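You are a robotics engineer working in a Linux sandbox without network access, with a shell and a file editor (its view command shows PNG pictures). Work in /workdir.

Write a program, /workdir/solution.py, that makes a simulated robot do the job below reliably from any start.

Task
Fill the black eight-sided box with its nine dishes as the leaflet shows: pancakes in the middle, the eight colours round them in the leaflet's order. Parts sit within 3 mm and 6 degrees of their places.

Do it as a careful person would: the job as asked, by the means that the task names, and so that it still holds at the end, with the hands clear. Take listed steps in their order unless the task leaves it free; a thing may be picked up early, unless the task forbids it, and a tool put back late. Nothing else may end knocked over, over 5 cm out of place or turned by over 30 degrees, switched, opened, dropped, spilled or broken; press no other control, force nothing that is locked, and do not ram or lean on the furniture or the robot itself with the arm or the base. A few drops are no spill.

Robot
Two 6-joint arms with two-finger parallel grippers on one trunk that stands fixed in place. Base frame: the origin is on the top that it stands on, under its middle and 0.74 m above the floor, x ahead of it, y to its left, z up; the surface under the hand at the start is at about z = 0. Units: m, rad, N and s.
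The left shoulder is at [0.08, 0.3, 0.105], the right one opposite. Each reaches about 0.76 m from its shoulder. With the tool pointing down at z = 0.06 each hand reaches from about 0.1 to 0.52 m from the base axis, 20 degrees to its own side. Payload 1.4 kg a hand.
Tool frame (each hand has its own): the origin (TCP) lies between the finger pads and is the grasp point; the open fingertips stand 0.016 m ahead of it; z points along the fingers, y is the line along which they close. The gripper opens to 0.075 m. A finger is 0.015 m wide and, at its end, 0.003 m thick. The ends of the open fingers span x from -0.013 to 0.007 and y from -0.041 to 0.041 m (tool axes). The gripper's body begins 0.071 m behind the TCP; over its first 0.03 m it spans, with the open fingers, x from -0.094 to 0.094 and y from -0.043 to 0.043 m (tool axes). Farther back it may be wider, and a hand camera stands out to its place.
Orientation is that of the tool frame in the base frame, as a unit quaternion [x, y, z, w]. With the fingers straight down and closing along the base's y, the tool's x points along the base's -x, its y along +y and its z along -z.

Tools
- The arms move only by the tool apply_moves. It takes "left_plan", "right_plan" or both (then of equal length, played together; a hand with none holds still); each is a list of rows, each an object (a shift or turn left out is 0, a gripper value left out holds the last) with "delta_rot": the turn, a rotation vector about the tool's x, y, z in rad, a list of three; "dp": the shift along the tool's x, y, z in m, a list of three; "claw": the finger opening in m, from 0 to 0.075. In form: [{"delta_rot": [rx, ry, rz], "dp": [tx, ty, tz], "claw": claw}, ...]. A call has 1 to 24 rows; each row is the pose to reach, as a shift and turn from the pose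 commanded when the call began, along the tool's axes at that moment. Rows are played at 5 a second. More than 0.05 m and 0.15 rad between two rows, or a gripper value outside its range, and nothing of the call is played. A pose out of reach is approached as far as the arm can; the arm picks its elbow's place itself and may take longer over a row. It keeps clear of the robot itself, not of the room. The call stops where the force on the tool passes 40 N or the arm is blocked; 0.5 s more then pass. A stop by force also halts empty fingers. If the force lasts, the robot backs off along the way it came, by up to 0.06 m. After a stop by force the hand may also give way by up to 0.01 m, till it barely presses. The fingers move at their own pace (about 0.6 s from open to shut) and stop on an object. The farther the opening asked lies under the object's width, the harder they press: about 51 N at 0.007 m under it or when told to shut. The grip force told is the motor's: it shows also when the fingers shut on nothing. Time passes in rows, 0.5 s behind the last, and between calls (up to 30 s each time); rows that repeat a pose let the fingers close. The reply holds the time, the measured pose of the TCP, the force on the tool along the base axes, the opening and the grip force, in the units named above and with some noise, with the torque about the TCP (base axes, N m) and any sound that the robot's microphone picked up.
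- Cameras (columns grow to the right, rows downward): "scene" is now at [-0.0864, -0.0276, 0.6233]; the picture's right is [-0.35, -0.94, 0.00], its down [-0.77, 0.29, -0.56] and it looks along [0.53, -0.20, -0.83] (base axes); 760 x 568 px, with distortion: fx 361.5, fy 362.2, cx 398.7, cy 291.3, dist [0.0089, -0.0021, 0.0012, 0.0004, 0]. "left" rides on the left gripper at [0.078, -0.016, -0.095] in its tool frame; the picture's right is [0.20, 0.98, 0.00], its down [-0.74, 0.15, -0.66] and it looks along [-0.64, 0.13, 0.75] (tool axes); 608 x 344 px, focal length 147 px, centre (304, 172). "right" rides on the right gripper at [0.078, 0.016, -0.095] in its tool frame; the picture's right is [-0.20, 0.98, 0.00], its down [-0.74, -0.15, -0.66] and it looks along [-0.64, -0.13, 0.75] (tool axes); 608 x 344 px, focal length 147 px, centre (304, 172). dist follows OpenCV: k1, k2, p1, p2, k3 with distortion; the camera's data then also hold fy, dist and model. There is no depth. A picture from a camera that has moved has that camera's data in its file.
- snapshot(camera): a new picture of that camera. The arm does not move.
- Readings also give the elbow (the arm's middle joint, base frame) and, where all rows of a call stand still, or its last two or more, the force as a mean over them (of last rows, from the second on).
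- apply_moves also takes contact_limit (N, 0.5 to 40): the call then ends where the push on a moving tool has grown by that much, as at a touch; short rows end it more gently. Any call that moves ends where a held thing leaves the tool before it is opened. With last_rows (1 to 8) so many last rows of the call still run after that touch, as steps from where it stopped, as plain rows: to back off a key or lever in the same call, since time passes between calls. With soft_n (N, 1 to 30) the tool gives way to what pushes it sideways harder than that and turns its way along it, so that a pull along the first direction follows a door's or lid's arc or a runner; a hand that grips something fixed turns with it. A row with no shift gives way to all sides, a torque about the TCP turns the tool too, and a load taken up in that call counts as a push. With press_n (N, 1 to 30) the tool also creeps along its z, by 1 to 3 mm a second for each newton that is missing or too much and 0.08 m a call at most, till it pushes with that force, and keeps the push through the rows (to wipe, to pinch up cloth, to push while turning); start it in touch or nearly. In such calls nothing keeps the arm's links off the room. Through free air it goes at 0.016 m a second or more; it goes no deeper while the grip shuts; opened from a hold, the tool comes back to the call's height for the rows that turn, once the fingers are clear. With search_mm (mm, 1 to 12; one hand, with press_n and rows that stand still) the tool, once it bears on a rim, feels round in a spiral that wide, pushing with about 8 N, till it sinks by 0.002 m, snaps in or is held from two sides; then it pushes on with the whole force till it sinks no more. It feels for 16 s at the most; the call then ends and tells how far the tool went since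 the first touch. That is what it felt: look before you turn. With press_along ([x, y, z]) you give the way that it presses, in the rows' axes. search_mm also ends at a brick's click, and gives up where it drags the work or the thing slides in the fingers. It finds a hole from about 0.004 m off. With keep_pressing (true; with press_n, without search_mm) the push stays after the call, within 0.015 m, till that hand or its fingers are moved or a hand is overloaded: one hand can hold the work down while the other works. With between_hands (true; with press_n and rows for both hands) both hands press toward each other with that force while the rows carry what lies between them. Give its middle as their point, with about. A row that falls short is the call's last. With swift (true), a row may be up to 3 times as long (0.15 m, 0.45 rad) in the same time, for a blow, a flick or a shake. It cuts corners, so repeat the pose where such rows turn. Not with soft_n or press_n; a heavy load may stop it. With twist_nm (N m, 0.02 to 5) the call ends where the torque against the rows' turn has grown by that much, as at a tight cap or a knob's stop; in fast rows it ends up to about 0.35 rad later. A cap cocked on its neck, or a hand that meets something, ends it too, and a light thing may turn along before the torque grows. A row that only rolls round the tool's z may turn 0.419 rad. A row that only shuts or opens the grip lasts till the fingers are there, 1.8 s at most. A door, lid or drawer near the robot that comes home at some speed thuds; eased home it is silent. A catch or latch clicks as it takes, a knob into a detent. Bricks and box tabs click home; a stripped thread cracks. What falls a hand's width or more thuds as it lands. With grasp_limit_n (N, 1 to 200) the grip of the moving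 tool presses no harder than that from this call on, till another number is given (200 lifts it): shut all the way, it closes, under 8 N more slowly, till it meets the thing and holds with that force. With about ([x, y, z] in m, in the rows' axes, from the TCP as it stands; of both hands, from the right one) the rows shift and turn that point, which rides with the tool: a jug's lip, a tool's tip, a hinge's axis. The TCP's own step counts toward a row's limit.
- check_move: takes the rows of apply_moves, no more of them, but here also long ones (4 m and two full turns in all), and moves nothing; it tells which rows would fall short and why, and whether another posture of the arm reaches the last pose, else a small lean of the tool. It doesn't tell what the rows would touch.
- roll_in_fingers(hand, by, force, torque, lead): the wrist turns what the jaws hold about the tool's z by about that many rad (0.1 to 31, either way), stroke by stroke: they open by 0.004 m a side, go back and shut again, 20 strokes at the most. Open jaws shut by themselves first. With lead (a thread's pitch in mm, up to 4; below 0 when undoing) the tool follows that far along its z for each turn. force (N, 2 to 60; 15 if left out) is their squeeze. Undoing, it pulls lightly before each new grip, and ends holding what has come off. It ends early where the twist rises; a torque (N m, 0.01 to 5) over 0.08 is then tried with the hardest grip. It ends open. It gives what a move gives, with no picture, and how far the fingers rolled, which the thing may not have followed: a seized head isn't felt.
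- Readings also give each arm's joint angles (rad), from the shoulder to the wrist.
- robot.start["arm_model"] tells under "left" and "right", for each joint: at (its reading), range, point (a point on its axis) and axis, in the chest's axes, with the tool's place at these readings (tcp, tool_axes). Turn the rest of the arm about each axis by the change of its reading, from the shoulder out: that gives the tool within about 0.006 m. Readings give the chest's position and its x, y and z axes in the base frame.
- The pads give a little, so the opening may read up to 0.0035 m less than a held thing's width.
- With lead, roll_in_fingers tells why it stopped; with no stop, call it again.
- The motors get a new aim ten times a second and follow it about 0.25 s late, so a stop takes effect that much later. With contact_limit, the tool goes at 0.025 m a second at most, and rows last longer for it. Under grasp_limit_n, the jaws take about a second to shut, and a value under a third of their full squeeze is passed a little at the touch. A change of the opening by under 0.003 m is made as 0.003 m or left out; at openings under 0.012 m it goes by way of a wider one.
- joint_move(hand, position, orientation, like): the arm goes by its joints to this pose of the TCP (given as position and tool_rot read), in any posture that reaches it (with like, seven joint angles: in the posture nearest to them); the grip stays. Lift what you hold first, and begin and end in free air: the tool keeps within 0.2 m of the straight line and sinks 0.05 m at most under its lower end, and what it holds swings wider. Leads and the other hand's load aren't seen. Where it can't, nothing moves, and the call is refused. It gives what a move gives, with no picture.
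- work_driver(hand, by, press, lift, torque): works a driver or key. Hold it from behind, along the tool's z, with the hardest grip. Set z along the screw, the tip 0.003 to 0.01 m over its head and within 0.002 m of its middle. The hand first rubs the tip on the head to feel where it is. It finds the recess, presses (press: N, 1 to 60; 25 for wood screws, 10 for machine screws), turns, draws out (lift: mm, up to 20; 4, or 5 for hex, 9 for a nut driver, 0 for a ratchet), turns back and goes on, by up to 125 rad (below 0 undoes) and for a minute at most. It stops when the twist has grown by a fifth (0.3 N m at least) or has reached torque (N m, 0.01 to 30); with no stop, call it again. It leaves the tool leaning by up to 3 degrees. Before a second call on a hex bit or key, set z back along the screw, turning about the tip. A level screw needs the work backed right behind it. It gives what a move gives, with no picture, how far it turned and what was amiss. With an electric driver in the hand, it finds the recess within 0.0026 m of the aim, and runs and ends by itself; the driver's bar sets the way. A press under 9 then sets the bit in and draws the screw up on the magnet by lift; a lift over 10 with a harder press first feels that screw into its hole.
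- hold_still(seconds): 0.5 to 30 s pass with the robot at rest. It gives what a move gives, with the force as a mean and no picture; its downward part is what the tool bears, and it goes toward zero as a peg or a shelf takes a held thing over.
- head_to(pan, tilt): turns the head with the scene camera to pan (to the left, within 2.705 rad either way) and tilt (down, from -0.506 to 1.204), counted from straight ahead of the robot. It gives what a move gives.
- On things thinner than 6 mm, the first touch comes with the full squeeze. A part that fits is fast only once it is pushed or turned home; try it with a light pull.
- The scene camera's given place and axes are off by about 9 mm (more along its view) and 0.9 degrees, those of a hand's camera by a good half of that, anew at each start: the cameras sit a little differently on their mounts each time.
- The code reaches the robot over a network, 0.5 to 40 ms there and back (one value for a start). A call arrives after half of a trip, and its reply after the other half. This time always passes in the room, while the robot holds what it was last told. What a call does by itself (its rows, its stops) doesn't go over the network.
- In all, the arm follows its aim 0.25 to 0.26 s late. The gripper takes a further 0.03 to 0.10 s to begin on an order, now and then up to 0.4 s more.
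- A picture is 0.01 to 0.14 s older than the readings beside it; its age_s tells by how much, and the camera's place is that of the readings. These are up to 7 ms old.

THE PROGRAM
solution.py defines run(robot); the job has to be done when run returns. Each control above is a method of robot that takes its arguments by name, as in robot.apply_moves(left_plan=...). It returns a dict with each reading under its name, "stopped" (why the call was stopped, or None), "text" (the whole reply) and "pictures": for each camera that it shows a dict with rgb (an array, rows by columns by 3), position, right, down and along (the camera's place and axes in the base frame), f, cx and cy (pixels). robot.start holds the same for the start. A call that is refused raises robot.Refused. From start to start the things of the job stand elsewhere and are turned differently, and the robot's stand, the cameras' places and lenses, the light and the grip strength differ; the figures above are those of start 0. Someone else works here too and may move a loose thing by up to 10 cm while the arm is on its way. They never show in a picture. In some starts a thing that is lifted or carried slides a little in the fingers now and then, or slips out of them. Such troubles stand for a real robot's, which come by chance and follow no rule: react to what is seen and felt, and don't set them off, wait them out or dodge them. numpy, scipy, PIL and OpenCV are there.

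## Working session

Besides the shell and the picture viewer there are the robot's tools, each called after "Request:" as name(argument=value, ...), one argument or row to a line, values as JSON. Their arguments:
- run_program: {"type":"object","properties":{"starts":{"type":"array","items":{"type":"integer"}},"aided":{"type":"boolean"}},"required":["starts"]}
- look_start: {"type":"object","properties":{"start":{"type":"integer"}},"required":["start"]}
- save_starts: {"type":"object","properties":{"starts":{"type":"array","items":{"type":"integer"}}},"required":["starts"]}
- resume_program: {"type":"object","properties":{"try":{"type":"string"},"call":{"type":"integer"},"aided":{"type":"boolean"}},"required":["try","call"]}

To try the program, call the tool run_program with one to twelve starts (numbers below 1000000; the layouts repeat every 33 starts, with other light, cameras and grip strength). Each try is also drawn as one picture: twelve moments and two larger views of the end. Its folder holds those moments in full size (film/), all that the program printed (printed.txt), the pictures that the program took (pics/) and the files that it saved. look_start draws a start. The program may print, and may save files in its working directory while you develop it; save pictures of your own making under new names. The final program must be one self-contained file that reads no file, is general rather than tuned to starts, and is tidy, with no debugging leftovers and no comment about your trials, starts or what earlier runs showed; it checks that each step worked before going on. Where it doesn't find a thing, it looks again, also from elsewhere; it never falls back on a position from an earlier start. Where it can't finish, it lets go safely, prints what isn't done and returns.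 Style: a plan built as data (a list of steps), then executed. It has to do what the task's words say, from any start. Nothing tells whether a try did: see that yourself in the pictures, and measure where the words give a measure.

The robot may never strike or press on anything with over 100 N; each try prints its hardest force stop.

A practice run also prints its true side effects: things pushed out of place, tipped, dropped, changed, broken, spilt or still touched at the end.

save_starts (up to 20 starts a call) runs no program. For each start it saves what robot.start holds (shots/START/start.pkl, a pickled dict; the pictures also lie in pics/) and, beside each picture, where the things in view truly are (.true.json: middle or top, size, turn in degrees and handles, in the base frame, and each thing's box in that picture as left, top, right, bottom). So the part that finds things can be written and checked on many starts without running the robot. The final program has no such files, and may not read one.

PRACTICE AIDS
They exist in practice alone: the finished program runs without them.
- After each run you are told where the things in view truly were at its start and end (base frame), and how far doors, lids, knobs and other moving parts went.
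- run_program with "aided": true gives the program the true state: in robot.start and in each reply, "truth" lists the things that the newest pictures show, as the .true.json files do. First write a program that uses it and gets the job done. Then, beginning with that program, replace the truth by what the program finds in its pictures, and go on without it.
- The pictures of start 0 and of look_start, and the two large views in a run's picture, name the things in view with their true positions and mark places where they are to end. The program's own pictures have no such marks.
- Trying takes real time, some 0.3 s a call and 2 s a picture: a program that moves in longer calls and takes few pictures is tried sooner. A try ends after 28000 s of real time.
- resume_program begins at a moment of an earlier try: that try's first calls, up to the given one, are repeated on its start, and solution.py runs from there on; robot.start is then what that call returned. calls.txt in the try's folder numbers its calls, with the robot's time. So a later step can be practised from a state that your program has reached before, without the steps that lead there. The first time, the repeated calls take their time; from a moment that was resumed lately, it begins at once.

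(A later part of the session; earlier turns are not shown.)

```bash
cd /workdir && cat src/c_*
```

```text
# ---------------------------------------------------------------- what is where

class Chain:
    """An arm's joints as the robot reckons them."""
    JOINTS = [0, 1, 3, 4, 5, 6]

    def __init__(self, start, hand):
        model = start['arm_model'][hand]
        chest = pose(np.transpose(start['chest axes']), start['chest position'])
        self.zero, self.limits, points, axes = (np.array(model[k])[self.JOINTS] for k in ('at', 'range', 'point', 'axis'))
        self.points, self.axes = at(chest, points), axes @ chest[:3, :3].T / np.linalg.norm(axes, axis=1)[:, None]
        self.screws = np.c_[np.cross(self.points, self.axes), self.axes]
        self.tool = chest @ pose(Rotation.from_matrix(np.transpose(model['tool_axes'])).as_matrix(), model['tcp'])

    def forward(self, q):
        """The tool's pose, and its shift and turn per joint angle in its own axes."""
        T, screws = np.eye(4), []
        for point, axis, screw, angle in zip(self.points, self.axes, self.screws, q - self.zero):
            screws.append(adjoint(T) @ screw)
            R = turn(axis * angle)
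            T = T @ pose(R, point - R @ point)
        T = T @ self.tool
        return T, adjoint(inv(T)) @ np.transpose(screws)

    def skeleton(self, q):
        """The places of the joints from the base to the wrist, and of the tool."""
        T, places = np.eye(4), []
        for point, axis, angle in zip(self.points, self.axes, q - self.zero):
            places.append(at(T, point))
            T = T @ pose(turn(axis * angle), point - turn(axis * angle) @ point)
        return places[:4] + [at(T, self.tool[:3, 3])]

    def inverse(self, T, q):
        """The joint angles near q that give this pose, or None."""
        for _ in range(12):
            reached, J = self.forward(q)
            error = twist(inv(reached) @ T)
            if np.abs(error).max() < 1e-5:
                return q
            step = np.linalg.solve(J.T @ J + 1e-7 * np.eye(6), J.T @ error)
            q = q + step * min(1, 0.6 / np.abs(step).max())
        return None

    def polar(self, T):
        """A place's bearing and distance from the arm's upright axis."""
        x, y = T[:2, 3] - self.points[0, :2]
        return np.arctan2(y, x), np.hypot(x, y)


class Estimate(namedtuple('Estimate', 'pose rates')):
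    """A pose, and its shift and turn in its own axes per unknown of the filter."""

    def then(self, other):
        return Estimate(self.pose @ other.pose, adjoint(inv(other.pose)) @ self.rates + other.rates)

    def inverse(self):
        return Estimate(inv(self.pose), -adjoint(self.pose) @ self.rates)


class World:
    """A Kalman filter over the things' poses and the errors of the arms and the cameras.

    A thing's pose is kept in the frame of what carries it: the table, the box or a hand.
    """
    ARM_ERRORS = {'base': spread(10, 0.9), 'wrist': spread(2, 0.6), 'play': spread(0.8, 0.25),
                  'mount': spread(3.5, 0.35, height=5.5), 'offsets': np.array([10, 30, 30, 60, 40, 50]) / 1000}
    ODD = 30

    def __init__(self, start):
        names = ['scene'] + list(SHAPES) + [(hand, part) for hand in HANDS for part in self.ARM_ERRORS]
        self.rows = {name: slice(6 * i, 6 * i + 6) for i, name in enumerate(names)}
        self.cov = np.zeros((6 * len(names), 6 * len(names)))
        self.value, self.carrier, self.misses, self.lost, self.vacated = {}, {}, {}, set(SHAPES), []
        self.chain = {hand: Chain(start, hand) for hand in HANDS}
        self.joints = {hand: self.chain[hand].zero for hand in HANDS}
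        self.width = {hand: start[hand + '_width'] for hand in HANDS}
        self.mount = {hand: inv(self.chain[hand].tool) @ View(start['pictures'][hand]).told for hand in HANDS}
        self.reset('scene', View(start['pictures']['scene']).told, spread(7, 0.8, height=12))
        for hand, (part, sizes) in itertools.product(HANDS, self.ARM_ERRORS.items()):
            self.reset((hand, part), {'mount': self.mount[hand], 'offsets': np.zeros(6)}.get(part, np.eye(4)), sizes)

    def reset(self, name, value, sizes):
        self.value[name] = value
        self.cov[self.rows[name]] = self.cov[:, self.rows[name]] = 0
        self.loosen(name, sizes)

    def loosen(self, name, sizes):
        self.cov[self.rows[name], self.rows[name]] += np.diag(sizes ** 2)

    def put(self, name, carrier, T, sizes):
        self.carrier[name] = carrier
        self.lost.discard(name)
        self.reset(name, T, sizes)

    def lose(self, *names):
        """Take things as gone from where they were."""
        for name in set(names) - self.lost:
            if self.carrier[name] in HANDS:
                self.stand(name, self.where(name), spread(30, 20))
            self.lost.add(name)

    def moved(self, hand, q):
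        """Take new joint readings. The arm's play is drawn anew as far as it has gone."""
        way = np.abs(q - self.joints[hand]).max()
        self.joints[hand] = q
        if way > 0.002:
            keep, play = 0.93 * np.exp(-way / 0.4), (hand, 'play')
            self.value[play] = nudge(keep * twist(self.value[play]))
            self.cov[self.rows[play]] *= keep
            self.cov[:, self.rows[play]] *= keep
            self.loosen(play, np.sqrt(1 - keep ** 2) * self.ARM_ERRORS['play'])
            self.loosen((hand, 'offsets'), np.full(6, 0.001 * np.sqrt(way)))

    def unknown(self, name):
        T, J = self.value[name], np.eye(6)
        if name[1] == 'offsets':
            T, J = self.chain[name[0]].forward(self.joints[name[0]] + T)
        rates = np.zeros((6, len(self.cov)))
        rates[:, self.rows[name]] = J
        return Estimate(T, rates)

    def estimate(self, name):
        """Where a thing or a hand's tool is, in the table's frame."""
        if name == 'table':
            return Estimate(np.eye(4), np.zeros((6, len(self.cov))))
        if name in HANDS:
            return reduce(Estimate.then, (self.unknown((name, part)) for part in ('base', 'offsets', 'wrist', 'play')))
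        return self.estimate(self.carrier[name]).then(self.unknown(name))

    def camera(self, name):
        return self.unknown(name) if name == 'scene' else self.estimate(name).then(self.unknown((name, 'mount')))

    def seen_from(self, camera, name):
        return self.camera(camera).inverse().then(self.estimate(name))

    def where(self, name):
        return self.estimate(name).pose

    def known(self, names=SHAPES):
        return [name for name in names if name not in self.lost and self.carrier[name] not in self.lost]

    def riders(self, name):
        return [rider for rider, carrier in self.carrier.items() if carrier == name and rider not in self.lost]

    def outline(self, name):
        return footprint(SHAPES[name].outline, self.where(name), SHAPES[name].top)

    @staticmethod
    def noise(name, found):
        """The covariance of a fit: from the picture's grain, and from the model."""
        sizes = spread(0.2, 0.4, 0.2) if name in DISHES else spread(0.15, 0.12)
        return 3 * np.linalg.inv(found.information) + np.diag(sizes ** 2)

    def upsets(self, name):
        """The covariances of what may have befallen a thing, from slight to gross."""
        if name not in SHAPES:
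            return []
        if self.carrier[name] in HANDS:
            jaws = adjoint(inv(self.value[name]) @ flat(*FINGERTIP))
            slide = jaws @ np.diag(np.r_[0.004, 0, 0.005, 0, 0.16, 0] ** 2) @ jaws.T
            return [0.1 * slide, slide + np.diag(spread(0.3, 0.3) ** 2)]
        sizes = (spread(3, 0, 4, 0), spread(6, 8)) if name in DISHES else (spread(2, 0, 1, 0), spread(7, 0, 4, 0))
        return [np.diag(size ** 2) for size in sizes]

    def surprise(self, camera, name, found, upset=0.0):
        """The squared number of standard deviations by which a fit misses what is expected."""
        guess, J = self.seen_from(camera, name)
        miss = twist(inv(guess) @ found.pose) + found.rest
        return miss @ np.linalg.solve(J @ self.cov @ J.T + self.noise(name, found) + upset, miss)

    def measure(self, camera, name, found):
        """Take in a fit. Where it is far from what was expected, the thing or the arm has been upset."""
        if name in SHAPES and self.surprise(camera, name, found) > self.ODD:
            fitting = (upset for upset in self.upsets(name) if self.surprise(camera, name, found, upset) < self.ODD)
            self.cov[self.rows[name], self.rows[name]] += next(fitting, np.diag(spread(15, 20) ** 2))
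            if camera in HANDS and self.carrier[name] != camera:
                self.loosen((camera, 'play'), 2 * self.ARM_ERRORS['play'])
        before, step, noise = dict(self.value), np.zeros(len(self.cov)), self.noise(name, found)
        for _ in range(3):
            guess, J = self.seen_from(camera, name)
            gain = np.linalg.solve(J @ self.cov @ J.T + noise, J @ self.cov).T
            step = gain @ (twist(inv(guess) @ found.pose) + found.rest + J @ step)
            for key, value in before.items():
                change = step[self.rows[key]]
                self.value[key] = value + change if value.ndim == 1 else value @ nudge(change)
        keep = np.eye(len(self.cov)) - gain @ J
        self.cov = keep @ self.cov @ keep.T + gain @ noise @ gain.T

    def bodies(self, camera):
        """The shapes before a camera, each with its pose in the camera's frame."""
        back = inv(self.camera(camera).pose)
        bodies = {name: (SHAPES[name], back @ self.where(name)) for name in self.known()}
        if camera in HANDS:
            bodies[camera] = hand_shape(round(self.width[camera], 4)), back @ self.where(camera)
        else:
            bodies.update({hand: (arm_shape(self.chain[hand].skeleton(self.joints[hand])), back) for hand in HANDS})
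        return bodies

    def track(self, view, camera, name, insist=False):
        """Fit a thing, or the camera's own fingers, near where it should be. Tells if it is there."""
        others = self.bodies(camera)
        shape, guess = others.pop(name)
        riders = [(others.pop(rider)[0], self.value[rider]) for rider in self.riders(name)]
        others, J = list(others.values()), self.seen_from(camera, name).rates
        doubt = 2 * J @ self.cov @ J.T + np.diag(spread(0.5, 0.5) ** 2)
        vague = min(int(np.sqrt(np.trace(doubt[:3, :3])) / 0.006), 10)
        found = fit(view, shape, guess, doubt, others, riders, tries=2 if vague else 1, rounds=vague)
        for upset in self.upsets(name) if insist else ():
            if found.quality < CLEAR or self.carrier[name] in HANDS:
                wide = fit(view, shape, guess, doubt + upset, others, riders, tries=3, rounds=1)
                clash = name in DISHES and self.clash(shape, self.camera(camera).pose @ wide.pose, name) > 0.0018
                if wide.quality > max(found.quality + 0.08, SURE - 0.03) and not clash:
                    found = wide
        if found.quality < np.interp(vague, [0, 1, 5], [FOUND, SURE, SURE + 0.08]):
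            return False
        if name in SHAPES and not insist and self.surprise(camera, name, found) > self.ODD:
            return False
        misses = food_misses(view, shape, found.pose, others) if vague and name in DISHES else None
        if misses and not may_be(name, misses, 0.2):
            return False
        self.measure(camera, name, slackened(found) if vague and name in SHAPES else found)
        return True

    def observe(self, view, camera, wanted=(), most=4):
        """Follow the wanted things and the largest others in a picture. Tells which were seen.

        A thing that should be in plain view of a hand's camera and is not there counts as lost.
        """
        if camera in HANDS:
            self.moved(camera, self.chain[camera].inverse(view.told @ inv(self.mount[camera]), self.joints[camera]))
        bodies, size, plain = self.bodies(camera), {}, set()
        for name in self.known():
            shape, T = bodies[name]
            points = at(T, shape.ends[shape.gain == 1].mean(1))
            share = len(view.visible(points, [body for n, body in bodies.items() if n != name])) / len(points)
            pixels = share * view.focal[0] * shape.radius / np.linalg.norm(points, axis=1).mean()
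            crowded = self.carrier[name] == 'box'
            if (share > 0.25 and pixels > 13) or (share > 0.1 and pixels > 8 and (name == 'box' or self.tipped(name))):
                size[name] = pixels
            if share > (0.85 if name in DISHES else 0.6) and pixels > 22 and slant_of(T) < (0.8 if crowded else 1.1):
                plain.add(name)
        names = [n for i, n in enumerate(sorted(size, key=size.get, reverse=True)) if i < most or n in wanted]
        names.sort(key=lambda name: name not in plain)
        seen = {name for name in names if self.track(view, camera, name, name in wanted and size[name] > 13)}
        if len(seen.intersection(self.riders('box'))) >= 2:
            seen.add('box')
        for name in names if camera in HANDS else ():
            if name in plain - seen and name in self.known() and self.carrier[name] not in HANDS:
                if name not in wanted and self.track(view, camera, name, True):
                    seen.add(name)
                else:
                    self.lose(name)
        return seen.intersection(self.known())

    def review(self, view, camera, names):
        """Lose those standing dishes whose food, over the last pictures, is more like another's."""
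        bodies = self.bodies(camera)
        for name in self.known(DISHES):
            if name in names and self.carrier[name] not in HANDS and slant_of(bodies[name][1]) < 0.8:
                misses = food_misses(view, *bodies[name], [body for n, body in bodies.items() if n != name])
                if misses and min(misses.values()) < 0.3:
                    self.misses[name] = {food: (miss + self.misses[name][food]) / 2 for food, miss in misses.items()}
                if not may_be(name, self.misses[name], 0.08):
                    self.lose(name)

    def faces_right(self, view, camera, name):
        """Whether a close picture shows a dish turned as it is taken to be."""
        others = self.bodies(camera)
        shape, guess = others.pop(name)
        doubt = np.diag(spread(2, 1, 4, 1) ** 2)
        fits = [fit(view, shape, T, doubt, list(others.values()), tries=2) for T in lookalikes(shape, guess)]
        return self.tipped(name) or np.argmax([found.quality for found in fits]) == 0

    def tipped(self, name):
        return lean_of(self.where(name)) > 0.5

    def in_box(self, T):
        return 'box' not in self.lost and outside(self.outline('box'), T[:2, 3]) < 0

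    def on_tray(self, name):
        T = self.where(name)
        return self.carrier[name] == 'table' and abs(T[2, 3] - TRAY_FLOOR) < 0.002 and lean_of(T) < 0.03

    def tray_floors(self):
        """On each side of the box, the outline of the level ground on which dishes stand or have stood."""
        outlines = self.vacated + [self.outline(name) for name in self.known(DISHES) if self.on_tray(name)]
        sides = [[o for o in outlines if side * (o[0, 1] - self.where('box')[1, 3]) > 0] for side in (1, -1)]
        return [points[ConvexHull(points).vertices] for points in (np.vstack(side) for side in sides if side)]

    def stand(self, name, T, sizes):
        """Take a thing as standing level at about this pose."""
        carrier, height = ('table', 0.0) if name == 'box' else ('box', BOX_FLOOR) if self.in_box(T) else ('table', TRAY_FLOOR)
        T = inv(self.where(carrier)) @ T
        self.put(name, carrier, flat(T[0, 3], T[1, 3], height, yaw_of(T)), sizes)

    def search(self, view, camera):
        """Look for the lost things all over a picture: first the box, then the dishes."""
        if 'box' in self.lost:
            self.search_box(view, camera)
        if self.lost and 'box' not in self.lost:
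            self.search_dishes(view, camera)

    def search_box(self, view, camera):
        C, others = self.camera(camera).pose, list(self.bodies(camera).values())
        guesses = table_sightings(view, C, BOX)
        if 'box' in self.value:
            last = self.where('box')
            guesses = [last] + [flat(*T[:3, 3], yaw_of(last) + wrap(yaw_of(T) - yaw_of(last), BOX.period)) for T in guesses]
        riders = [(SHAPES[rider], self.value[rider]) for rider in self.riders('box')]
        fits = [fit(view, BOX, inv(C) @ T, np.diag(spread(7, 1, 4, 6) ** 2), others, riders, tries=2) for T in guesses]
        found = best_of(fits)
        if found.quality > SURE:
            self.stand('box', C @ found.pose, spread(30, 0.25, 20, 0.4))
            self.measure(camera, 'box', found)

    def search_dishes(self, view, camera):
        """Fit the lost dishes where they were, in the box's cells, and wherever the picture suggests one."""
        C, others, fits = self.camera(camera).pose, list(self.bodies(camera).values()), []
        for shape, cells in ((CUP, [flat(z=BOX_FLOOR)]), (WEDGE, CELLS)):
            lost = [name for name in DISHES if name in self.lost and SHAPES[name] is shape]
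            if lost:
                likely = [self.where(name) for name in lost if name in self.value] + [self.where('box') @ T for T in cells]
                guesses = [(T, spread(1.5, 0.7, 2, 1)) for T in likely]
                guesses += [(T, spread(4, 1, 5, 6)) for place in table_sightings(view, C, shape) for T in lookalikes(shape, place)]
                fits += [(shape, fit(view, shape, inv(C) @ T, np.diag(sizes ** 2), others, tries=2))
                         for T, sizes in guesses if self.clash(shape, T) < 0.012]
        claimed = []
        for shape, found in sorted(fits, key=lambda pair: -pair[1].quality):
            T = self.camera(camera).pose @ found.pose
            bettered = any(np.linalg.norm(T[:2, 3] - place) < 0.02 for place in claimed)
            if found.quality < SURE or bettered or self.clash(shape, T) > 0.0028:
                continue
            claimed.append(T[:2, 3])
            misses = identify(view, shape, found.pose, self.bodies(camera).values()) if slant_of(found.pose) < 1 else None
            if misses and self.lost:
                name = min(self.lost, key=misses.get)
                if may_be(name, misses, 0.08):
                    self.stand(name, T, spread(30, 2, 20, 4) if name in self.value else spread(30, 0.25, 20, 0.4))
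                    self.misses[name] = misses
                    self.measure(camera, name, found)

    def shot(self, view, camera):
        return Shot(view, self.camera(camera).pose, list(self.bodies(camera).values()))

    def search_fallen(self, shots, name):
        """Look round the last place of a lost dish, which may lean, lie on its side or rest on others.

        The likeliest pose becomes its last place. It counts as found if a picture shows its food there.
        """
        def possible(T, depth):
            return -depth < shape.bottom(T) < 0.055 and self.clash(shape, T) < depth

        def likeliest(scored, count):
            return itertools.islice((T for _, T in sorted(scored, key=lambda pair: -pair[0]) if possible(T, 0.012)), count)

        def likeness(T):
            """1 if a picture shows the dish's food at this pose, -1 if there is plainly no dish, else 0."""
            views = [misses for misses in (identify(view, shape, inv(camera) @ T, bodies) for view, camera, bodies in shots) if misses]
            return max((1 if may_be(name, misses, 0.15) else -int(misses[name] == 1) for misses in views), default=0)

        shape, place = SHAPES[name], self.where(name)[:2, 3]
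        perched = [T for near in likeliest(perched_sightings(shots[-1], shape, place), 15) for T in lookalikes(shape, near)]
        perched = [(quality, T) for T, quality in (consensus(shots[-1:], shape, T) for T in perched)]
        guesses = [*likeliest(perched, 3), *likeliest(tipped_sightings(shots, shape, place), 10 * (len(shots) > 2))]
        fits = [consensus(shots, shape, T) for T in guesses]
        fits = [(likeness(T), quality, T) for T, quality in fits if quality > SURE + 0.05 and possible(T, 0.005)]
        like, _, T = max(fits, key=lambda found: found[:2], default=(-1, 0, None))
        if like >= 0:
            self.put(name, 'table', T, spread(3, 3))
        if like == 0:
            self.lose(name)

    def standing(self, but=None):
        """The shapes and poses of the box and of the dishes that are not held."""
        return [(SHAPES[n], self.where(n)) for n in self.known() if n != but and self.carrier[n] not in HANDS]

    def clash(self, shape, T, but=None):
        """How deep a dish at this pose would reach into a standing one, or into the box's wall."""
        return intrusion(at(T, shape.skin), self.standing(but))
```

```bash
cd /workdir && cat src/d_*
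```

```text
# ---------------------------------------------------------------- arms

DOWN = np.diag([-1.0, 1.0, -1.0, 1.0])


class Arm:
    """Brings a tool to true poses.

    The joints stick and trail their aims. So each aim leads by the lag that the joint has shown,
    and last errors are trimmed with as few joints as will do.
    """
    LAG = np.array([3.5, 9, 8, 4, 6, 5]) / 1000
    SCATTER = np.array([2, 3, 3, 2, 2.5, 2.5]) / 1000
    SUBSETS = [list(s) for n in range(1, 7) for s in itertools.combinations(range(6), n)]

    def __init__(self, robot, world, hand):
        self.robot, self.world, self.hand, self.chain = robot, world, hand, world.chain[hand]
        self.lag = {1: self.LAG.copy(), -1: -self.LAG}
        self.aim, self.claw = None, OPEN

    @property
    def joints(self):
        return self.world.joints[self.hand]

    def tool(self):
        return self.world.where(self.hand)

    def read(self, reply):
        q = np.array(reply[self.hand + '_joint angles'])[Chain.JOINTS]
        T, J = self.chain.forward(q)
        miss = at(inv(T), reply[self.hand + '_position'])
        self.world.moved(self.hand, q + J[:3].T @ np.linalg.solve(J[:3] @ J[:3].T + 0.003 * np.eye(3), miss))
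        self.world.width[self.hand] = reply[self.hand + '_width']

    def solve(self, T, margin=0.08):
        """The joint readings at which the tool truly has this pose, or None."""
        base, offsets, wrist, play = (self.world.value[self.hand, part] for part in ('base', 'offsets', 'wrist', 'play'))
        T = inv(base) @ T @ inv(wrist @ play)
        bearing, distance = self.chain.polar(T)
        roll, sign = wrap(bearing - yaw_of(T @ DOWN)), self.chain.axes[0, 2]
        if not 0.1 < distance < 0.53 or abs(roll) > 2.3:
            return None
        q = self.chain.inverse(T, np.array([sign * bearing, 0.5, 1.4, 1.2, np.pi / 2, sign * roll]))
        if q is None:
            return None
        q = q - offsets
        room = np.minimum(q - self.chain.limits[:, 0], self.chain.limits[:, 1] - q).min()
        return q if room > margin and q[2] + offsets[2] > 0.27 + margin else None

    def plan(self, aims):
        """Joint aims as the rows of a call."""
        back = inv(self.chain.forward(self.aim)[0])
        rows = [twist(back @ self.chain.forward(aim)[0]) for aim in aims]
        return {self.hand + '_plan': [{'dp': row[:3].tolist(), 'delta_rot': row[3:].tolist(), 'claw': self.claw} for row in rows]}

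    def clear_of_body(self, over, T):
        """Whether the arm gets down to a pose from one over it without meeting the robot."""
        if min(self.chain.polar(part)[1] for part in (T, backed(T, 0.12))) > 0.19:
            return True
        self.ready()
        way = np.linspace(self.aim, self.solve(over, 0.02), 6)[1:]
        text = self.robot.check_move(**self.plan([*way, self.solve(T, 0.02)]))['text']
        return all(float(short) < 0.003 for short in re.findall(r'short by (\d+\.\d+) m', text))

    def play(self, aims):
        """Send joint aims as rows. After a stop the commanded pose is unknown and is set afresh."""
        for first in range(0, len(aims), 24):
            part = np.clip(aims[first:first + 24], self.chain.limits[:, 0] + 0.005, self.chain.limits[:, 1] - 0.005)
            reply = self.robot.apply_moves(**self.plan(part))
            self.read(reply)
            self.aim = part[-1]
            if reply['stopped'] or np.abs(self.aim - self.joints).max() > 0.08:
                self.aim = None
                raise Trouble(f"the {self.hand} arm stopped: {reply['stopped'] or 'it fell short'}")

    def ready(self):
        if self.aim is None:
            T = raised(self.chain.forward(self.joints)[0], 0.002)
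            like = np.insert(self.joints, 2, 0.0).tolist()
            turned = Rotation.from_matrix(T[:3, :3]).as_quat().tolist()
            self.read(self.robot.joint_move(hand=self.hand, position=T[:3, 3].tolist(), orientation=turned, like=like))
            self.aim = self.chain.inverse(T, self.joints)

    def lead(self, q, way):
        return q + np.where(way > 0, self.lag[1], self.lag[-1])

    def move(self, aims, way):
        """Play aims, and learn the lag of the joints that went the given way."""
        before = self.joints
        self.play(aims + aims[-1:] * 2)
        for sign, lag in self.lag.items():
            went = (sign * way > 0) & (sign * (self.joints - before) > 0.003)
            lag[went] += 0.15 * np.clip(self.aim - self.joints - lag, -0.006, 0.006)[went]

    def go(self, T, pace=0.03):
        """Go to a pose in a straight line that bends round the arm's base, at so many m a row."""
        self.ready()
        start, end = self.joints, self.solve(T, 0.02)
        if end is None:
            raise Trouble(f'the {self.hand} arm does not reach')
        A, B = self.chain.forward(start)[0], self.chain.forward(end)[0]
        nearest = min(self.chain.polar(A)[1], self.chain.polar(B)[1], 0.22)
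        size = np.linalg.norm(B[:3, 3] - A[:3, 3]) / pace, np.abs(end - start).sum() / (4.5 * pace)
        shares = np.linspace(0, 1, int(1.25 * max(size)) + 2)[1:]
        aims, aim, last, way = [], self.aim, start, np.zeros(6)
        for share in shares - 0.25 * np.sin(2 * np.pi * shares) / (2 * np.pi):
            q = start + share * (end - start)
            C = pose(self.chain.forward(q)[0][:3, :3], A[:3, 3] + share * (B[:3, 3] - A[:3, 3]))
            bearing, distance = self.chain.polar(C)
            C[:2, 3] += max(0, nearest - distance) * np.array([np.cos(bearing), np.sin(bearing)])
            straight = self.chain.inverse(C, q)
            q = q if straight is None else straight
            way = np.where(np.abs(q - last) > 0.002, q - last, way)
            last = np.where(np.abs(q - last) > 0.002, q, last)
            aim = np.where(way != 0, self.lead(q, way), aim)
            aims.append(aim)
        self.move(aims, way)

    def miss(self, T, point):
        """The tool's error against a pose, and its rates, as shifts of a dish about this point."""
        tool = self.world.estimate(self.hand)
        weights = np.array([1, 1, 0.6, 0.025, 0.025, 0.04])
        rates = adjoint(inv(point)) @ tool.rates[:, self.world.rows[self.hand, 'offsets']]
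        return weights * twist(inv(tool.pose @ point) @ T @ point), weights[:, None] * rates

    def trim(self, T, point, tolerance, tries=6):
        """Nudge joints till the readings put the tool at this pose. Tells if it had to move."""
        self.ready()
        for attempt in range(tries):
            error, J = self.miss(T, point)
            if np.linalg.norm(error) < tolerance:
                return attempt > 0
            scatter = (J * J).sum(0) * self.SCATTER ** 2
            best, step = np.inf, None
            for subset in self.SUBSETS:
                change = np.linalg.lstsq(J[:, subset], error, rcond=None)[0]
                change = np.sign(change) * np.maximum(np.abs(change), 0.003)
                cost = np.sum((error - J[:, subset] @ change) ** 2) + scatter[subset].sum()
                if cost < best:
                    best, step = cost, np.zeros(6)
                    step[subset] = change
            step *= min(1, 0.04 / np.abs(step).max())
            aim = self.lead(self.joints + step, step)
            stuck = (np.sign(step) * (aim - self.aim) < 0.002) & (np.abs(self.aim - self.joints) < 0.025)
            aim = np.where(stuck, self.aim + 0.002 * np.sign(step), aim)
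            self.move([np.where(step != 0, aim, self.aim)], step)
        return True

    def grip(self, claw, rows=4):
        """Set the fingers' opening, and tell what it has become."""
        self.ready()
        self.claw = claw
        self.play([self.aim] * rows)
        return self.world.width[self.hand]
```

```bash
cd /workdir && sed -n 1,300p src/e_*
```

```text
# ---------------------------------------------------------------- the job

# The leaflet's steps. The dishes of one step may go in any order, and those of earlier steps stay due.
FIRST_FOUR = ('red pepper', 'red cabbage', 'beef', 'carrot')
NEXT_FOUR = ('black mushroom', 'radish', 'egg yolk', 'cucumber')
PLAN = [
    ('survey', DISHES),
    ('fill', FIRST_FOUR),
    ('fill', FIRST_FOUR + NEXT_FOUR),
    ('check', RING),
    ('fill', DISHES),
    ('check', DISHES),
]
SETBACKS = 12

# Places to look from, and to wait at: bearing and distance from the arm's base, and the hand's roll.
OUTLOOKS = [('right', -35, 0.27, 0), ('right', -10, 0.3, 75), ('right', 20, 0.26, 0), ('right', 55, 0.28, 0),
            ('right', 35, 0.31, -75), ('right', -50, 0.3, -60), ('left', -35, 0.33, 0), ('left', -45, 0.25, 60)]
REST = {'left': (10, 0.3, 0), 'right': (-25, 0.28, 0)}


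MOST_LEAN = np.radians(58)


@lru_cache(maxsize=None)
def grasps(shape):
    """Tool poses in a dish's frame that close across two parallel walls, upright or leaning a little.

    Upright fingers stand a little off the middle, so that their slanted backs clear the next dish in the box.
    """
    yaws = np.arange(0, 2 * np.pi, min(shape.period, np.pi)) + np.pi / 2
    tips = [flat(z=shape.top - GRIP_DEPTH, yaw=yaw) @ DOWN for yaw in yaws]
    return [tip @ flat(aside) @ pose(turn([0, -np.radians(tilt), 0])) @ flat(*-FINGERTIP)
            for tilt, aside in ((0, 0.004), (8, 0.002), (15, 0.0)) for tip in tips]


@lru_cache(maxsize=None)
def spare_grasps(shape):
    """Tool poses for a dish that lies awry: one finger flat on any of its faces, from any side."""
    normals = normals_of(shape.outline)
    yaws = np.unique(np.degrees(np.arctan2(*np.vstack([normals, -normals]).T)).round(1) % 360)
    frames = [flat(yaw=-np.radians(yaw)) for yaw in yaws] + [pose(turn([side * np.pi / 2, 0, 0])) for side in (1, -1)]
    found = []
    for frame, tilt in itertools.product(frames, np.arange(0, 2 * np.pi, np.pi / 12)):
        axes = frame @ pose(turn([0, tilt, 0]))
        points = at(inv(axes), shape.skin)
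        sides = points[:, 1].min(), points[:, 1].max()
        face = min((points[np.abs(points[:, 1] - side) < 0.001] for side in sides), key=len)
        depth = face[:, 2].min() + GRIP_DEPTH
        found.append(axes @ flat(face[face[:, 2] < depth, 0].mean(), np.mean(sides), depth) @ flat(*-FINGERTIP))
    return [grasp for grasp in found if grasp[2, 2] < 0.01]


def width_across(shape, grasp):
    return np.ptp(at(inv(grasp), shape.skin)[:, 1])


def set_down(shape, grasp):
    """The height over its cell from which a dish is let go, with the fingertips still over the things round it."""
    return max(0.0013, shape.top - at(grasp, FINGERTIP)[2] - 0.0105)


def carried(shape, T):
    """The pose above this one in which a dish passes over the others."""
    return raised(T, max(CARRY_HEIGHT - shape.bottom(T), 0.04))


def righted(shape, spot, grasp):
    """A dish's pose on a spot, as upright as this grasp allows. From there it settles by itself."""
    up = -(spot @ grasp)[:3, 2]
    lean = np.clip(np.arccos(min(up[2], 1)) - np.radians(25), 0, np.radians(35))
    T = pose(turn(lean * np.cross(up, [0, 0, 1]) / (np.hypot(*up[:2]) + 1e-9)) @ spot[:3, :3], spot[:3, 3])
    return raised(T, spot[2, 3] - shape.bottom(T))


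class Planner:
    """Chooses how to take each dish and where to put it."""

    def __init__(self, world, arms):
        self.world, self.arms, self.failures = world, arms, Counter()

    def first_cell(self):
        """Which cell is the carrot's: the far one, unless the dishes in the box say otherwise."""
        votes = [round(-yaw_of(self.world.where('box')) / BOX.period) % 8]
        for index, name in enumerate(RING):
            if name in self.world.known() and self.world.carrier[name] == 'box':
                T = self.world.value[name]
                cell = round(yaw_of(T) / BOX.period)
                if np.linalg.norm((inv(flat(yaw=cell * BOX.period)) @ T)[:2, 3] - [CELL_RADIUS, 0]) < 0.006:
                    votes += [(cell + index) % 8] * 2
        return np.bincount(votes).argmax()

    def cell(self, name, out=0.0):
        """A dish's place in the table's frame, or a place so much farther out."""
        if name == 'pancake':
            return self.world.where('box') @ flat(z=BOX_FLOOR)
        return self.world.where('box') @ CELLS[self.first_cell() - RING.index(name)] @ flat(out)

    def error(self, name):
        """How far a dish is from its place: level shift, height, and turn."""
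        off = inv(self.cell(name)) @ self.world.where(name)
        return np.hypot(*off[:2, 3]), abs(off[2, 3]), max(abs(wrap(yaw_of(off), SHAPES[name].period)), lean_of(off))

    def seated(self, name):
        if name not in self.world.known() or self.world.carrier[name] != 'box':
            return False
        return np.all(self.error(name) < np.array([0.0025, 0.0022, np.radians(4)]))

    @staticmethod
    def opening(name, T, grasp, obstacles):
        """The widest opening round a dish at which the hand is clear of the obstacles and the trays' rims, or None."""
        for more, room in ((0.02, 0.004), (0.014, 0.003), (0.009, 0.001)):
            claw = round(min(width_across(SHAPES[name], grasp) + more, OPEN), 3)
            skin = at(T @ grasp, hand_skin(claw))
            if skin[:, 2].min() > TRAY_RIM and intrusion(skin, obstacles, room) == 0:
                return claw
        return None

    def feasible(self, name, hand, T, grasp, obstacles, margin=0.08):
        """Whether a hand can take or leave a dish at this pose with this grasp."""
        tools = carried(SHAPES[name], T) @ grasp, T @ grasp
        return (lean_of(T @ grasp @ DOWN) < MOST_LEAN
                and all(self.arms[hand].solve(tool, margin) is not None for tool in tools)
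                and self.opening(name, T, grasp, obstacles) is not None
                and self.arms[hand].clear_of_body(*tools))

    def strain(self, hand, tool):
        """Orders grasps by their lean, and then by the wrist's roll."""
        roll = wrap(self.arms[hand].chain.polar(tool)[0] - yaw_of(tool @ DOWN))
        return 30 * lean_of(tool @ DOWN) + abs(roll)

    def seating(self, name, grasp, margin=0.08):
        """The turn about the upright with which the right hand can seat a dish held so, or None."""
        cell, obstacles = self.cell(name), self.world.standing(name)
        if lean_of(grasp @ DOWN) > 0.38 or self.world.clash(SHAPES[name], cell, name) > 0.004:
            return None
        cell = raised(cell, set_down(SHAPES[name], grasp) - 0.0013)
        turns = [flat(yaw=yaw) for yaw in np.arange(0, 2 * np.pi - 0.01, SHAPES[name].period)]
        turns.sort(key=lambda T: self.strain('right', cell @ T @ grasp))
        return next((T for T in turns if self.feasible(name, 'right', cell @ T, grasp, obstacles, margin)), None)

    def spots(self, name):
        """Free poses for a dish on the trays: roomy ones near it and well in reach come first."""
        shape, here, found = SHAPES[name], self.world.where(name), []
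        outlines = [footprint(other.outline, T) for other, T in self.world.standing(name)]
        for floor in self.world.tray_floors():
            grid = np.mgrid[-0.12:0.12:0.006, -0.12:0.12:0.006].reshape(2, -1).T + floor.mean(0)
            grid = grid[outside(floor, grid) < -0.02]
            stretch = np.linalg.norm(grid - self.arms['right'].chain.points[0, :2], axis=1)
            effort = np.linalg.norm(grid - here[:2, 3], axis=1) + 3 * np.maximum(np.abs(stretch - 0.27) - 0.1, 0)
            for yaw in np.arange(0, 2 * np.pi, np.pi / 12):
                own = footprint(shape.outline, flat(yaw=yaw))
                inside = -outside(floor, grid[:, None] + own).max(1, initial=-1)
                room = np.min([inside + 0.011] + [gap(own, outline, grid) for outline in outlines], axis=0)
                cost = effort - 20 * np.minimum(room, 0.02)
                free = (inside > 0.002) & (room > 0.005) & (stretch < 0.46)
                found += [(cost[i], *grid[i], yaw) for i in np.nonzero(free)[0]]
        found.sort()
        return (flat(x, y, TRAY_FLOOR, yaw) for _, x, y, yaw in found[:300] + found[300::11])

    def stopovers(self, name):
        """The spots from which the right hand can take a dish on to its cell."""
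        obstacles = self.world.standing(name)
        onward = [grasp for grasp in grasps(SHAPES[name]) if self.seating(name, grasp) is not None]
        for spot in self.spots(name) if onward else ():
            easy = (grasp for grasp in onward if self.strain('right', spot @ grasp) < 1.8)
            if any(self.feasible(name, 'right', spot, grasp, obstacles) for grasp in easy):
                yield spot

    def takes(self, name, hand, choice=grasps):
        """The grasps with which a hand can take a dish where it is, the easiest first."""
        obstacles, here = self.world.standing(name), self.world.where(name)
        fresh = [grasp for grasp in choice(SHAPES[name]) if self.failures[name, hand, grasp.tobytes()] < 2]
        fresh.sort(key=lambda grasp: self.strain(hand, here @ grasp) + 30 * lean_of(grasp @ DOWN))
        return (grasp for grasp in fresh if self.feasible(name, hand, here, grasp, obstacles))

    def direct(self, name):
        """The hands and grasps that take a dish straight to its cell."""
        return ((name, 'right', grasp) for grasp in self.takes(name, 'right') if self.seating(name, grasp) is not None)

    def relay(self, name, choice=grasps):
        """The hands and grasps that take a dish to a stopover."""
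        obstacles = self.world.standing(name)
        for hand in reversed(HANDS):
            takes = list(itertools.islice(self.takes(name, hand, choice), 16))
            for spot, grasp in ((spot, grasp) for spot in (self.stopovers(name) if takes else ()) for grasp in takes):
                if self.feasible(name, hand, righted(SHAPES[name], spot, grasp), grasp, obstacles):
                    yield name, hand, grasp

    def strays(self, names):
        return [name for name in self.world.known(names) if not self.world.on_tray(name) and not self.seated(name)]

    def next_take(self, waiting):
        """The dish to take next, with a hand and a grasp, or None.

        One that has gone astray comes first. Where none can be taken, a close neighbour is moved aside.
        """
        world, waiting = self.world, self.strays(waiting) or waiting
        upright = [name for name in waiting if not world.tipped(name)]
        neighbours = [other for other in world.known(DISHES) if world.on_tray(other) and any(
            name != other and gap(world.outline(name), world.outline(other)) < 0.016 for name in waiting)]
        ways = itertools.chain(map(self.direct, upright), map(self.relay, upright + neighbours),
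                               (self.relay(name, spare_grasps) for name in waiting))
        return next(itertools.chain.from_iterable(ways), None)

    def spot_for(self, name, hand, grasp):
        """Where to put down a dish that is held so: at a stopover if there is one."""
        obstacles = self.world.standing(name)
        poses = (righted(SHAPES[name], spot, grasp) for spot in itertools.chain(self.stopovers(name), self.spots(name)))
        return next((T for T in poses if self.feasible(name, hand, T, grasp, obstacles, 0.05)), None)


class Job:
    def __init__(self, robot):
        self.robot, self.world = robot, World(robot.start)
        self.arms = {hand: Arm(robot, self.world, hand) for hand in HANDS}
        self.planner = Planner(self.world, self.arms)
        self.calibrated, self.view, self.taken, self.origin = set(), None, None, None
        self.random = np.random.default_rng(0)

    # ---- moving about

    def outlook(self, hand, bearing, distance, roll, height=0.125):
        """A pose high over the table, leaning as little as the arm allows."""
        arm = self.arms[hand]
        frame = flat(*arm.chain.points[0, :2], 0, np.radians(bearing)) @ flat(distance, 0, height)
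        poses = [frame @ pose(turn([0, -lean, 0])) @ flat(yaw=np.radians(roll)) @ DOWN for lean in (0, 0.15, 0.3, 0.45)]
        return next((T for T in poses if arm.solve(T) is not None), poses[0])

    def viewpoints(self, name, count=7):
        """Hands and poses that give a good view of a thing's last place: from above, and then from all sides."""
        place, options = flat(*self.world.where(name)[:2, 3]), []
        corners = at(place, prism(oblong(0.08, 0.08), 0, 0.06))
        for hand, aside, distance, roll in itertools.product(
                HANDS, range(-48, 49, 12), (0.21, 0.26, 0.31, 0.36), range(-105, 106, 35)):
            T = self.outlook(hand, np.degrees(self.arms[hand].chain.polar(place)[0]) + aside, distance, roll)
            camera, body = T @ self.world.mount[hand], (hand_shape(OPEN), inv(self.world.mount[hand]))
            framed = len(self.view.visible(at(inv(camera), corners), [body])) == len(corners)
            if framed and np.linalg.norm((camera - place)[:2, 3]) < 0.19 and self.arms[hand].solve(T) is not None:
                options.append((hand, T, (camera - place)[:2, 3] + self.random.normal(0, 0.005, 2)))
        cameras = np.array([camera for _, _, camera in options]).reshape(-1, 2)
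        merit = 1 - np.linalg.norm(cameras, axis=1)
        for _ in range(min(count, len(options))):
            hand, T, camera = options[merit.argmax()]
            merit = np.minimum(merit, np.linalg.norm(cameras - camera, axis=1))
            yield hand, T

    def overlook(self, hand, name, aside=0.0, out=0.0, roll=0.0):
        """Bring a hand high over a thing."""
        bearing, distance = self.arms[hand].chain.polar(self.world.where(name))
        self.travel(hand, self.outlook(hand, np.degrees(bearing) + aside, np.clip(distance + out, 0.22, 0.36), roll))

    def held(self, hand):
        return next((name for name in self.world.known(DISHES) if self.world.carrier[name] == hand), None)

    def rise(self, hand, height=CARRY_HEIGHT):
        """Lift what the hand holds straight up over the dishes, or draw the empty fingers back as high."""
        arm, name = self.arms[hand], self.held(hand)
        low = SHAPES[name].bottom(self.world.where(name)) if name else at(arm.tool(), FINGERTIP)[2] - 0.02
        if low < height - 0.008:
            back = 0 if name else height - low
            way = np.r_[-back * arm.tool()[:2, 2], height - low]
            poses = (flat(*share * way) @ arm.tool() for share in (1, 0.85, 0.7, 0.5))
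            arm.go(next((T for T in poses if arm.solve(T, 0.02) is not None), arm.tool()), 0.012)

    def travel(self, hand, T):
        """Go over the dishes to a pose, with the other hand out of the way."""
        other = HANDS[hand == 'left']
        if np.linalg.norm(self.arms[other].tool()[:2, 3] - T[:2, 3]) < 0.3:
            self.rest(other)
        self.rise(hand)
        self.arms[hand].go(T)

    def rest(self, hand):
        self.rise(hand)
        self.arms[hand].go(self.outlook(hand, *REST[hand]))

    # ---- looking

    def look(self, camera, *wanted, most=4):
        self.view = View(self.robot.snapshot(camera=camera)['pictures'][camera])
        return self.world.observe(self.view, camera, wanted, most)

    def watch(self, hand, *wanted):
        """Take a picture that has to show the wanted things."""
        self.insist(wanted, self.look(hand, *wanted))

    def insist(self, wanted, seen):
        unseen = set(wanted) - seen
        if unseen:
            self.world.lose(*(name for name in unseen if self.world.carrier[name] not in HANDS))
            raise Trouble('lost sight of: ' + ', '.join(sorted(unseen)))

    def scan(self, camera, *wanted):
        """Look at all that a picture shows, and search it for what is lost. Tells what was seen."""
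        seen = self.look(camera, *wanted, most=len(SHAPES))
        if camera in HANDS:
            self.world.review(self.view, camera, seen)
        lost = set(self.world.lost)
        self.world.search(self.view, camera)
```

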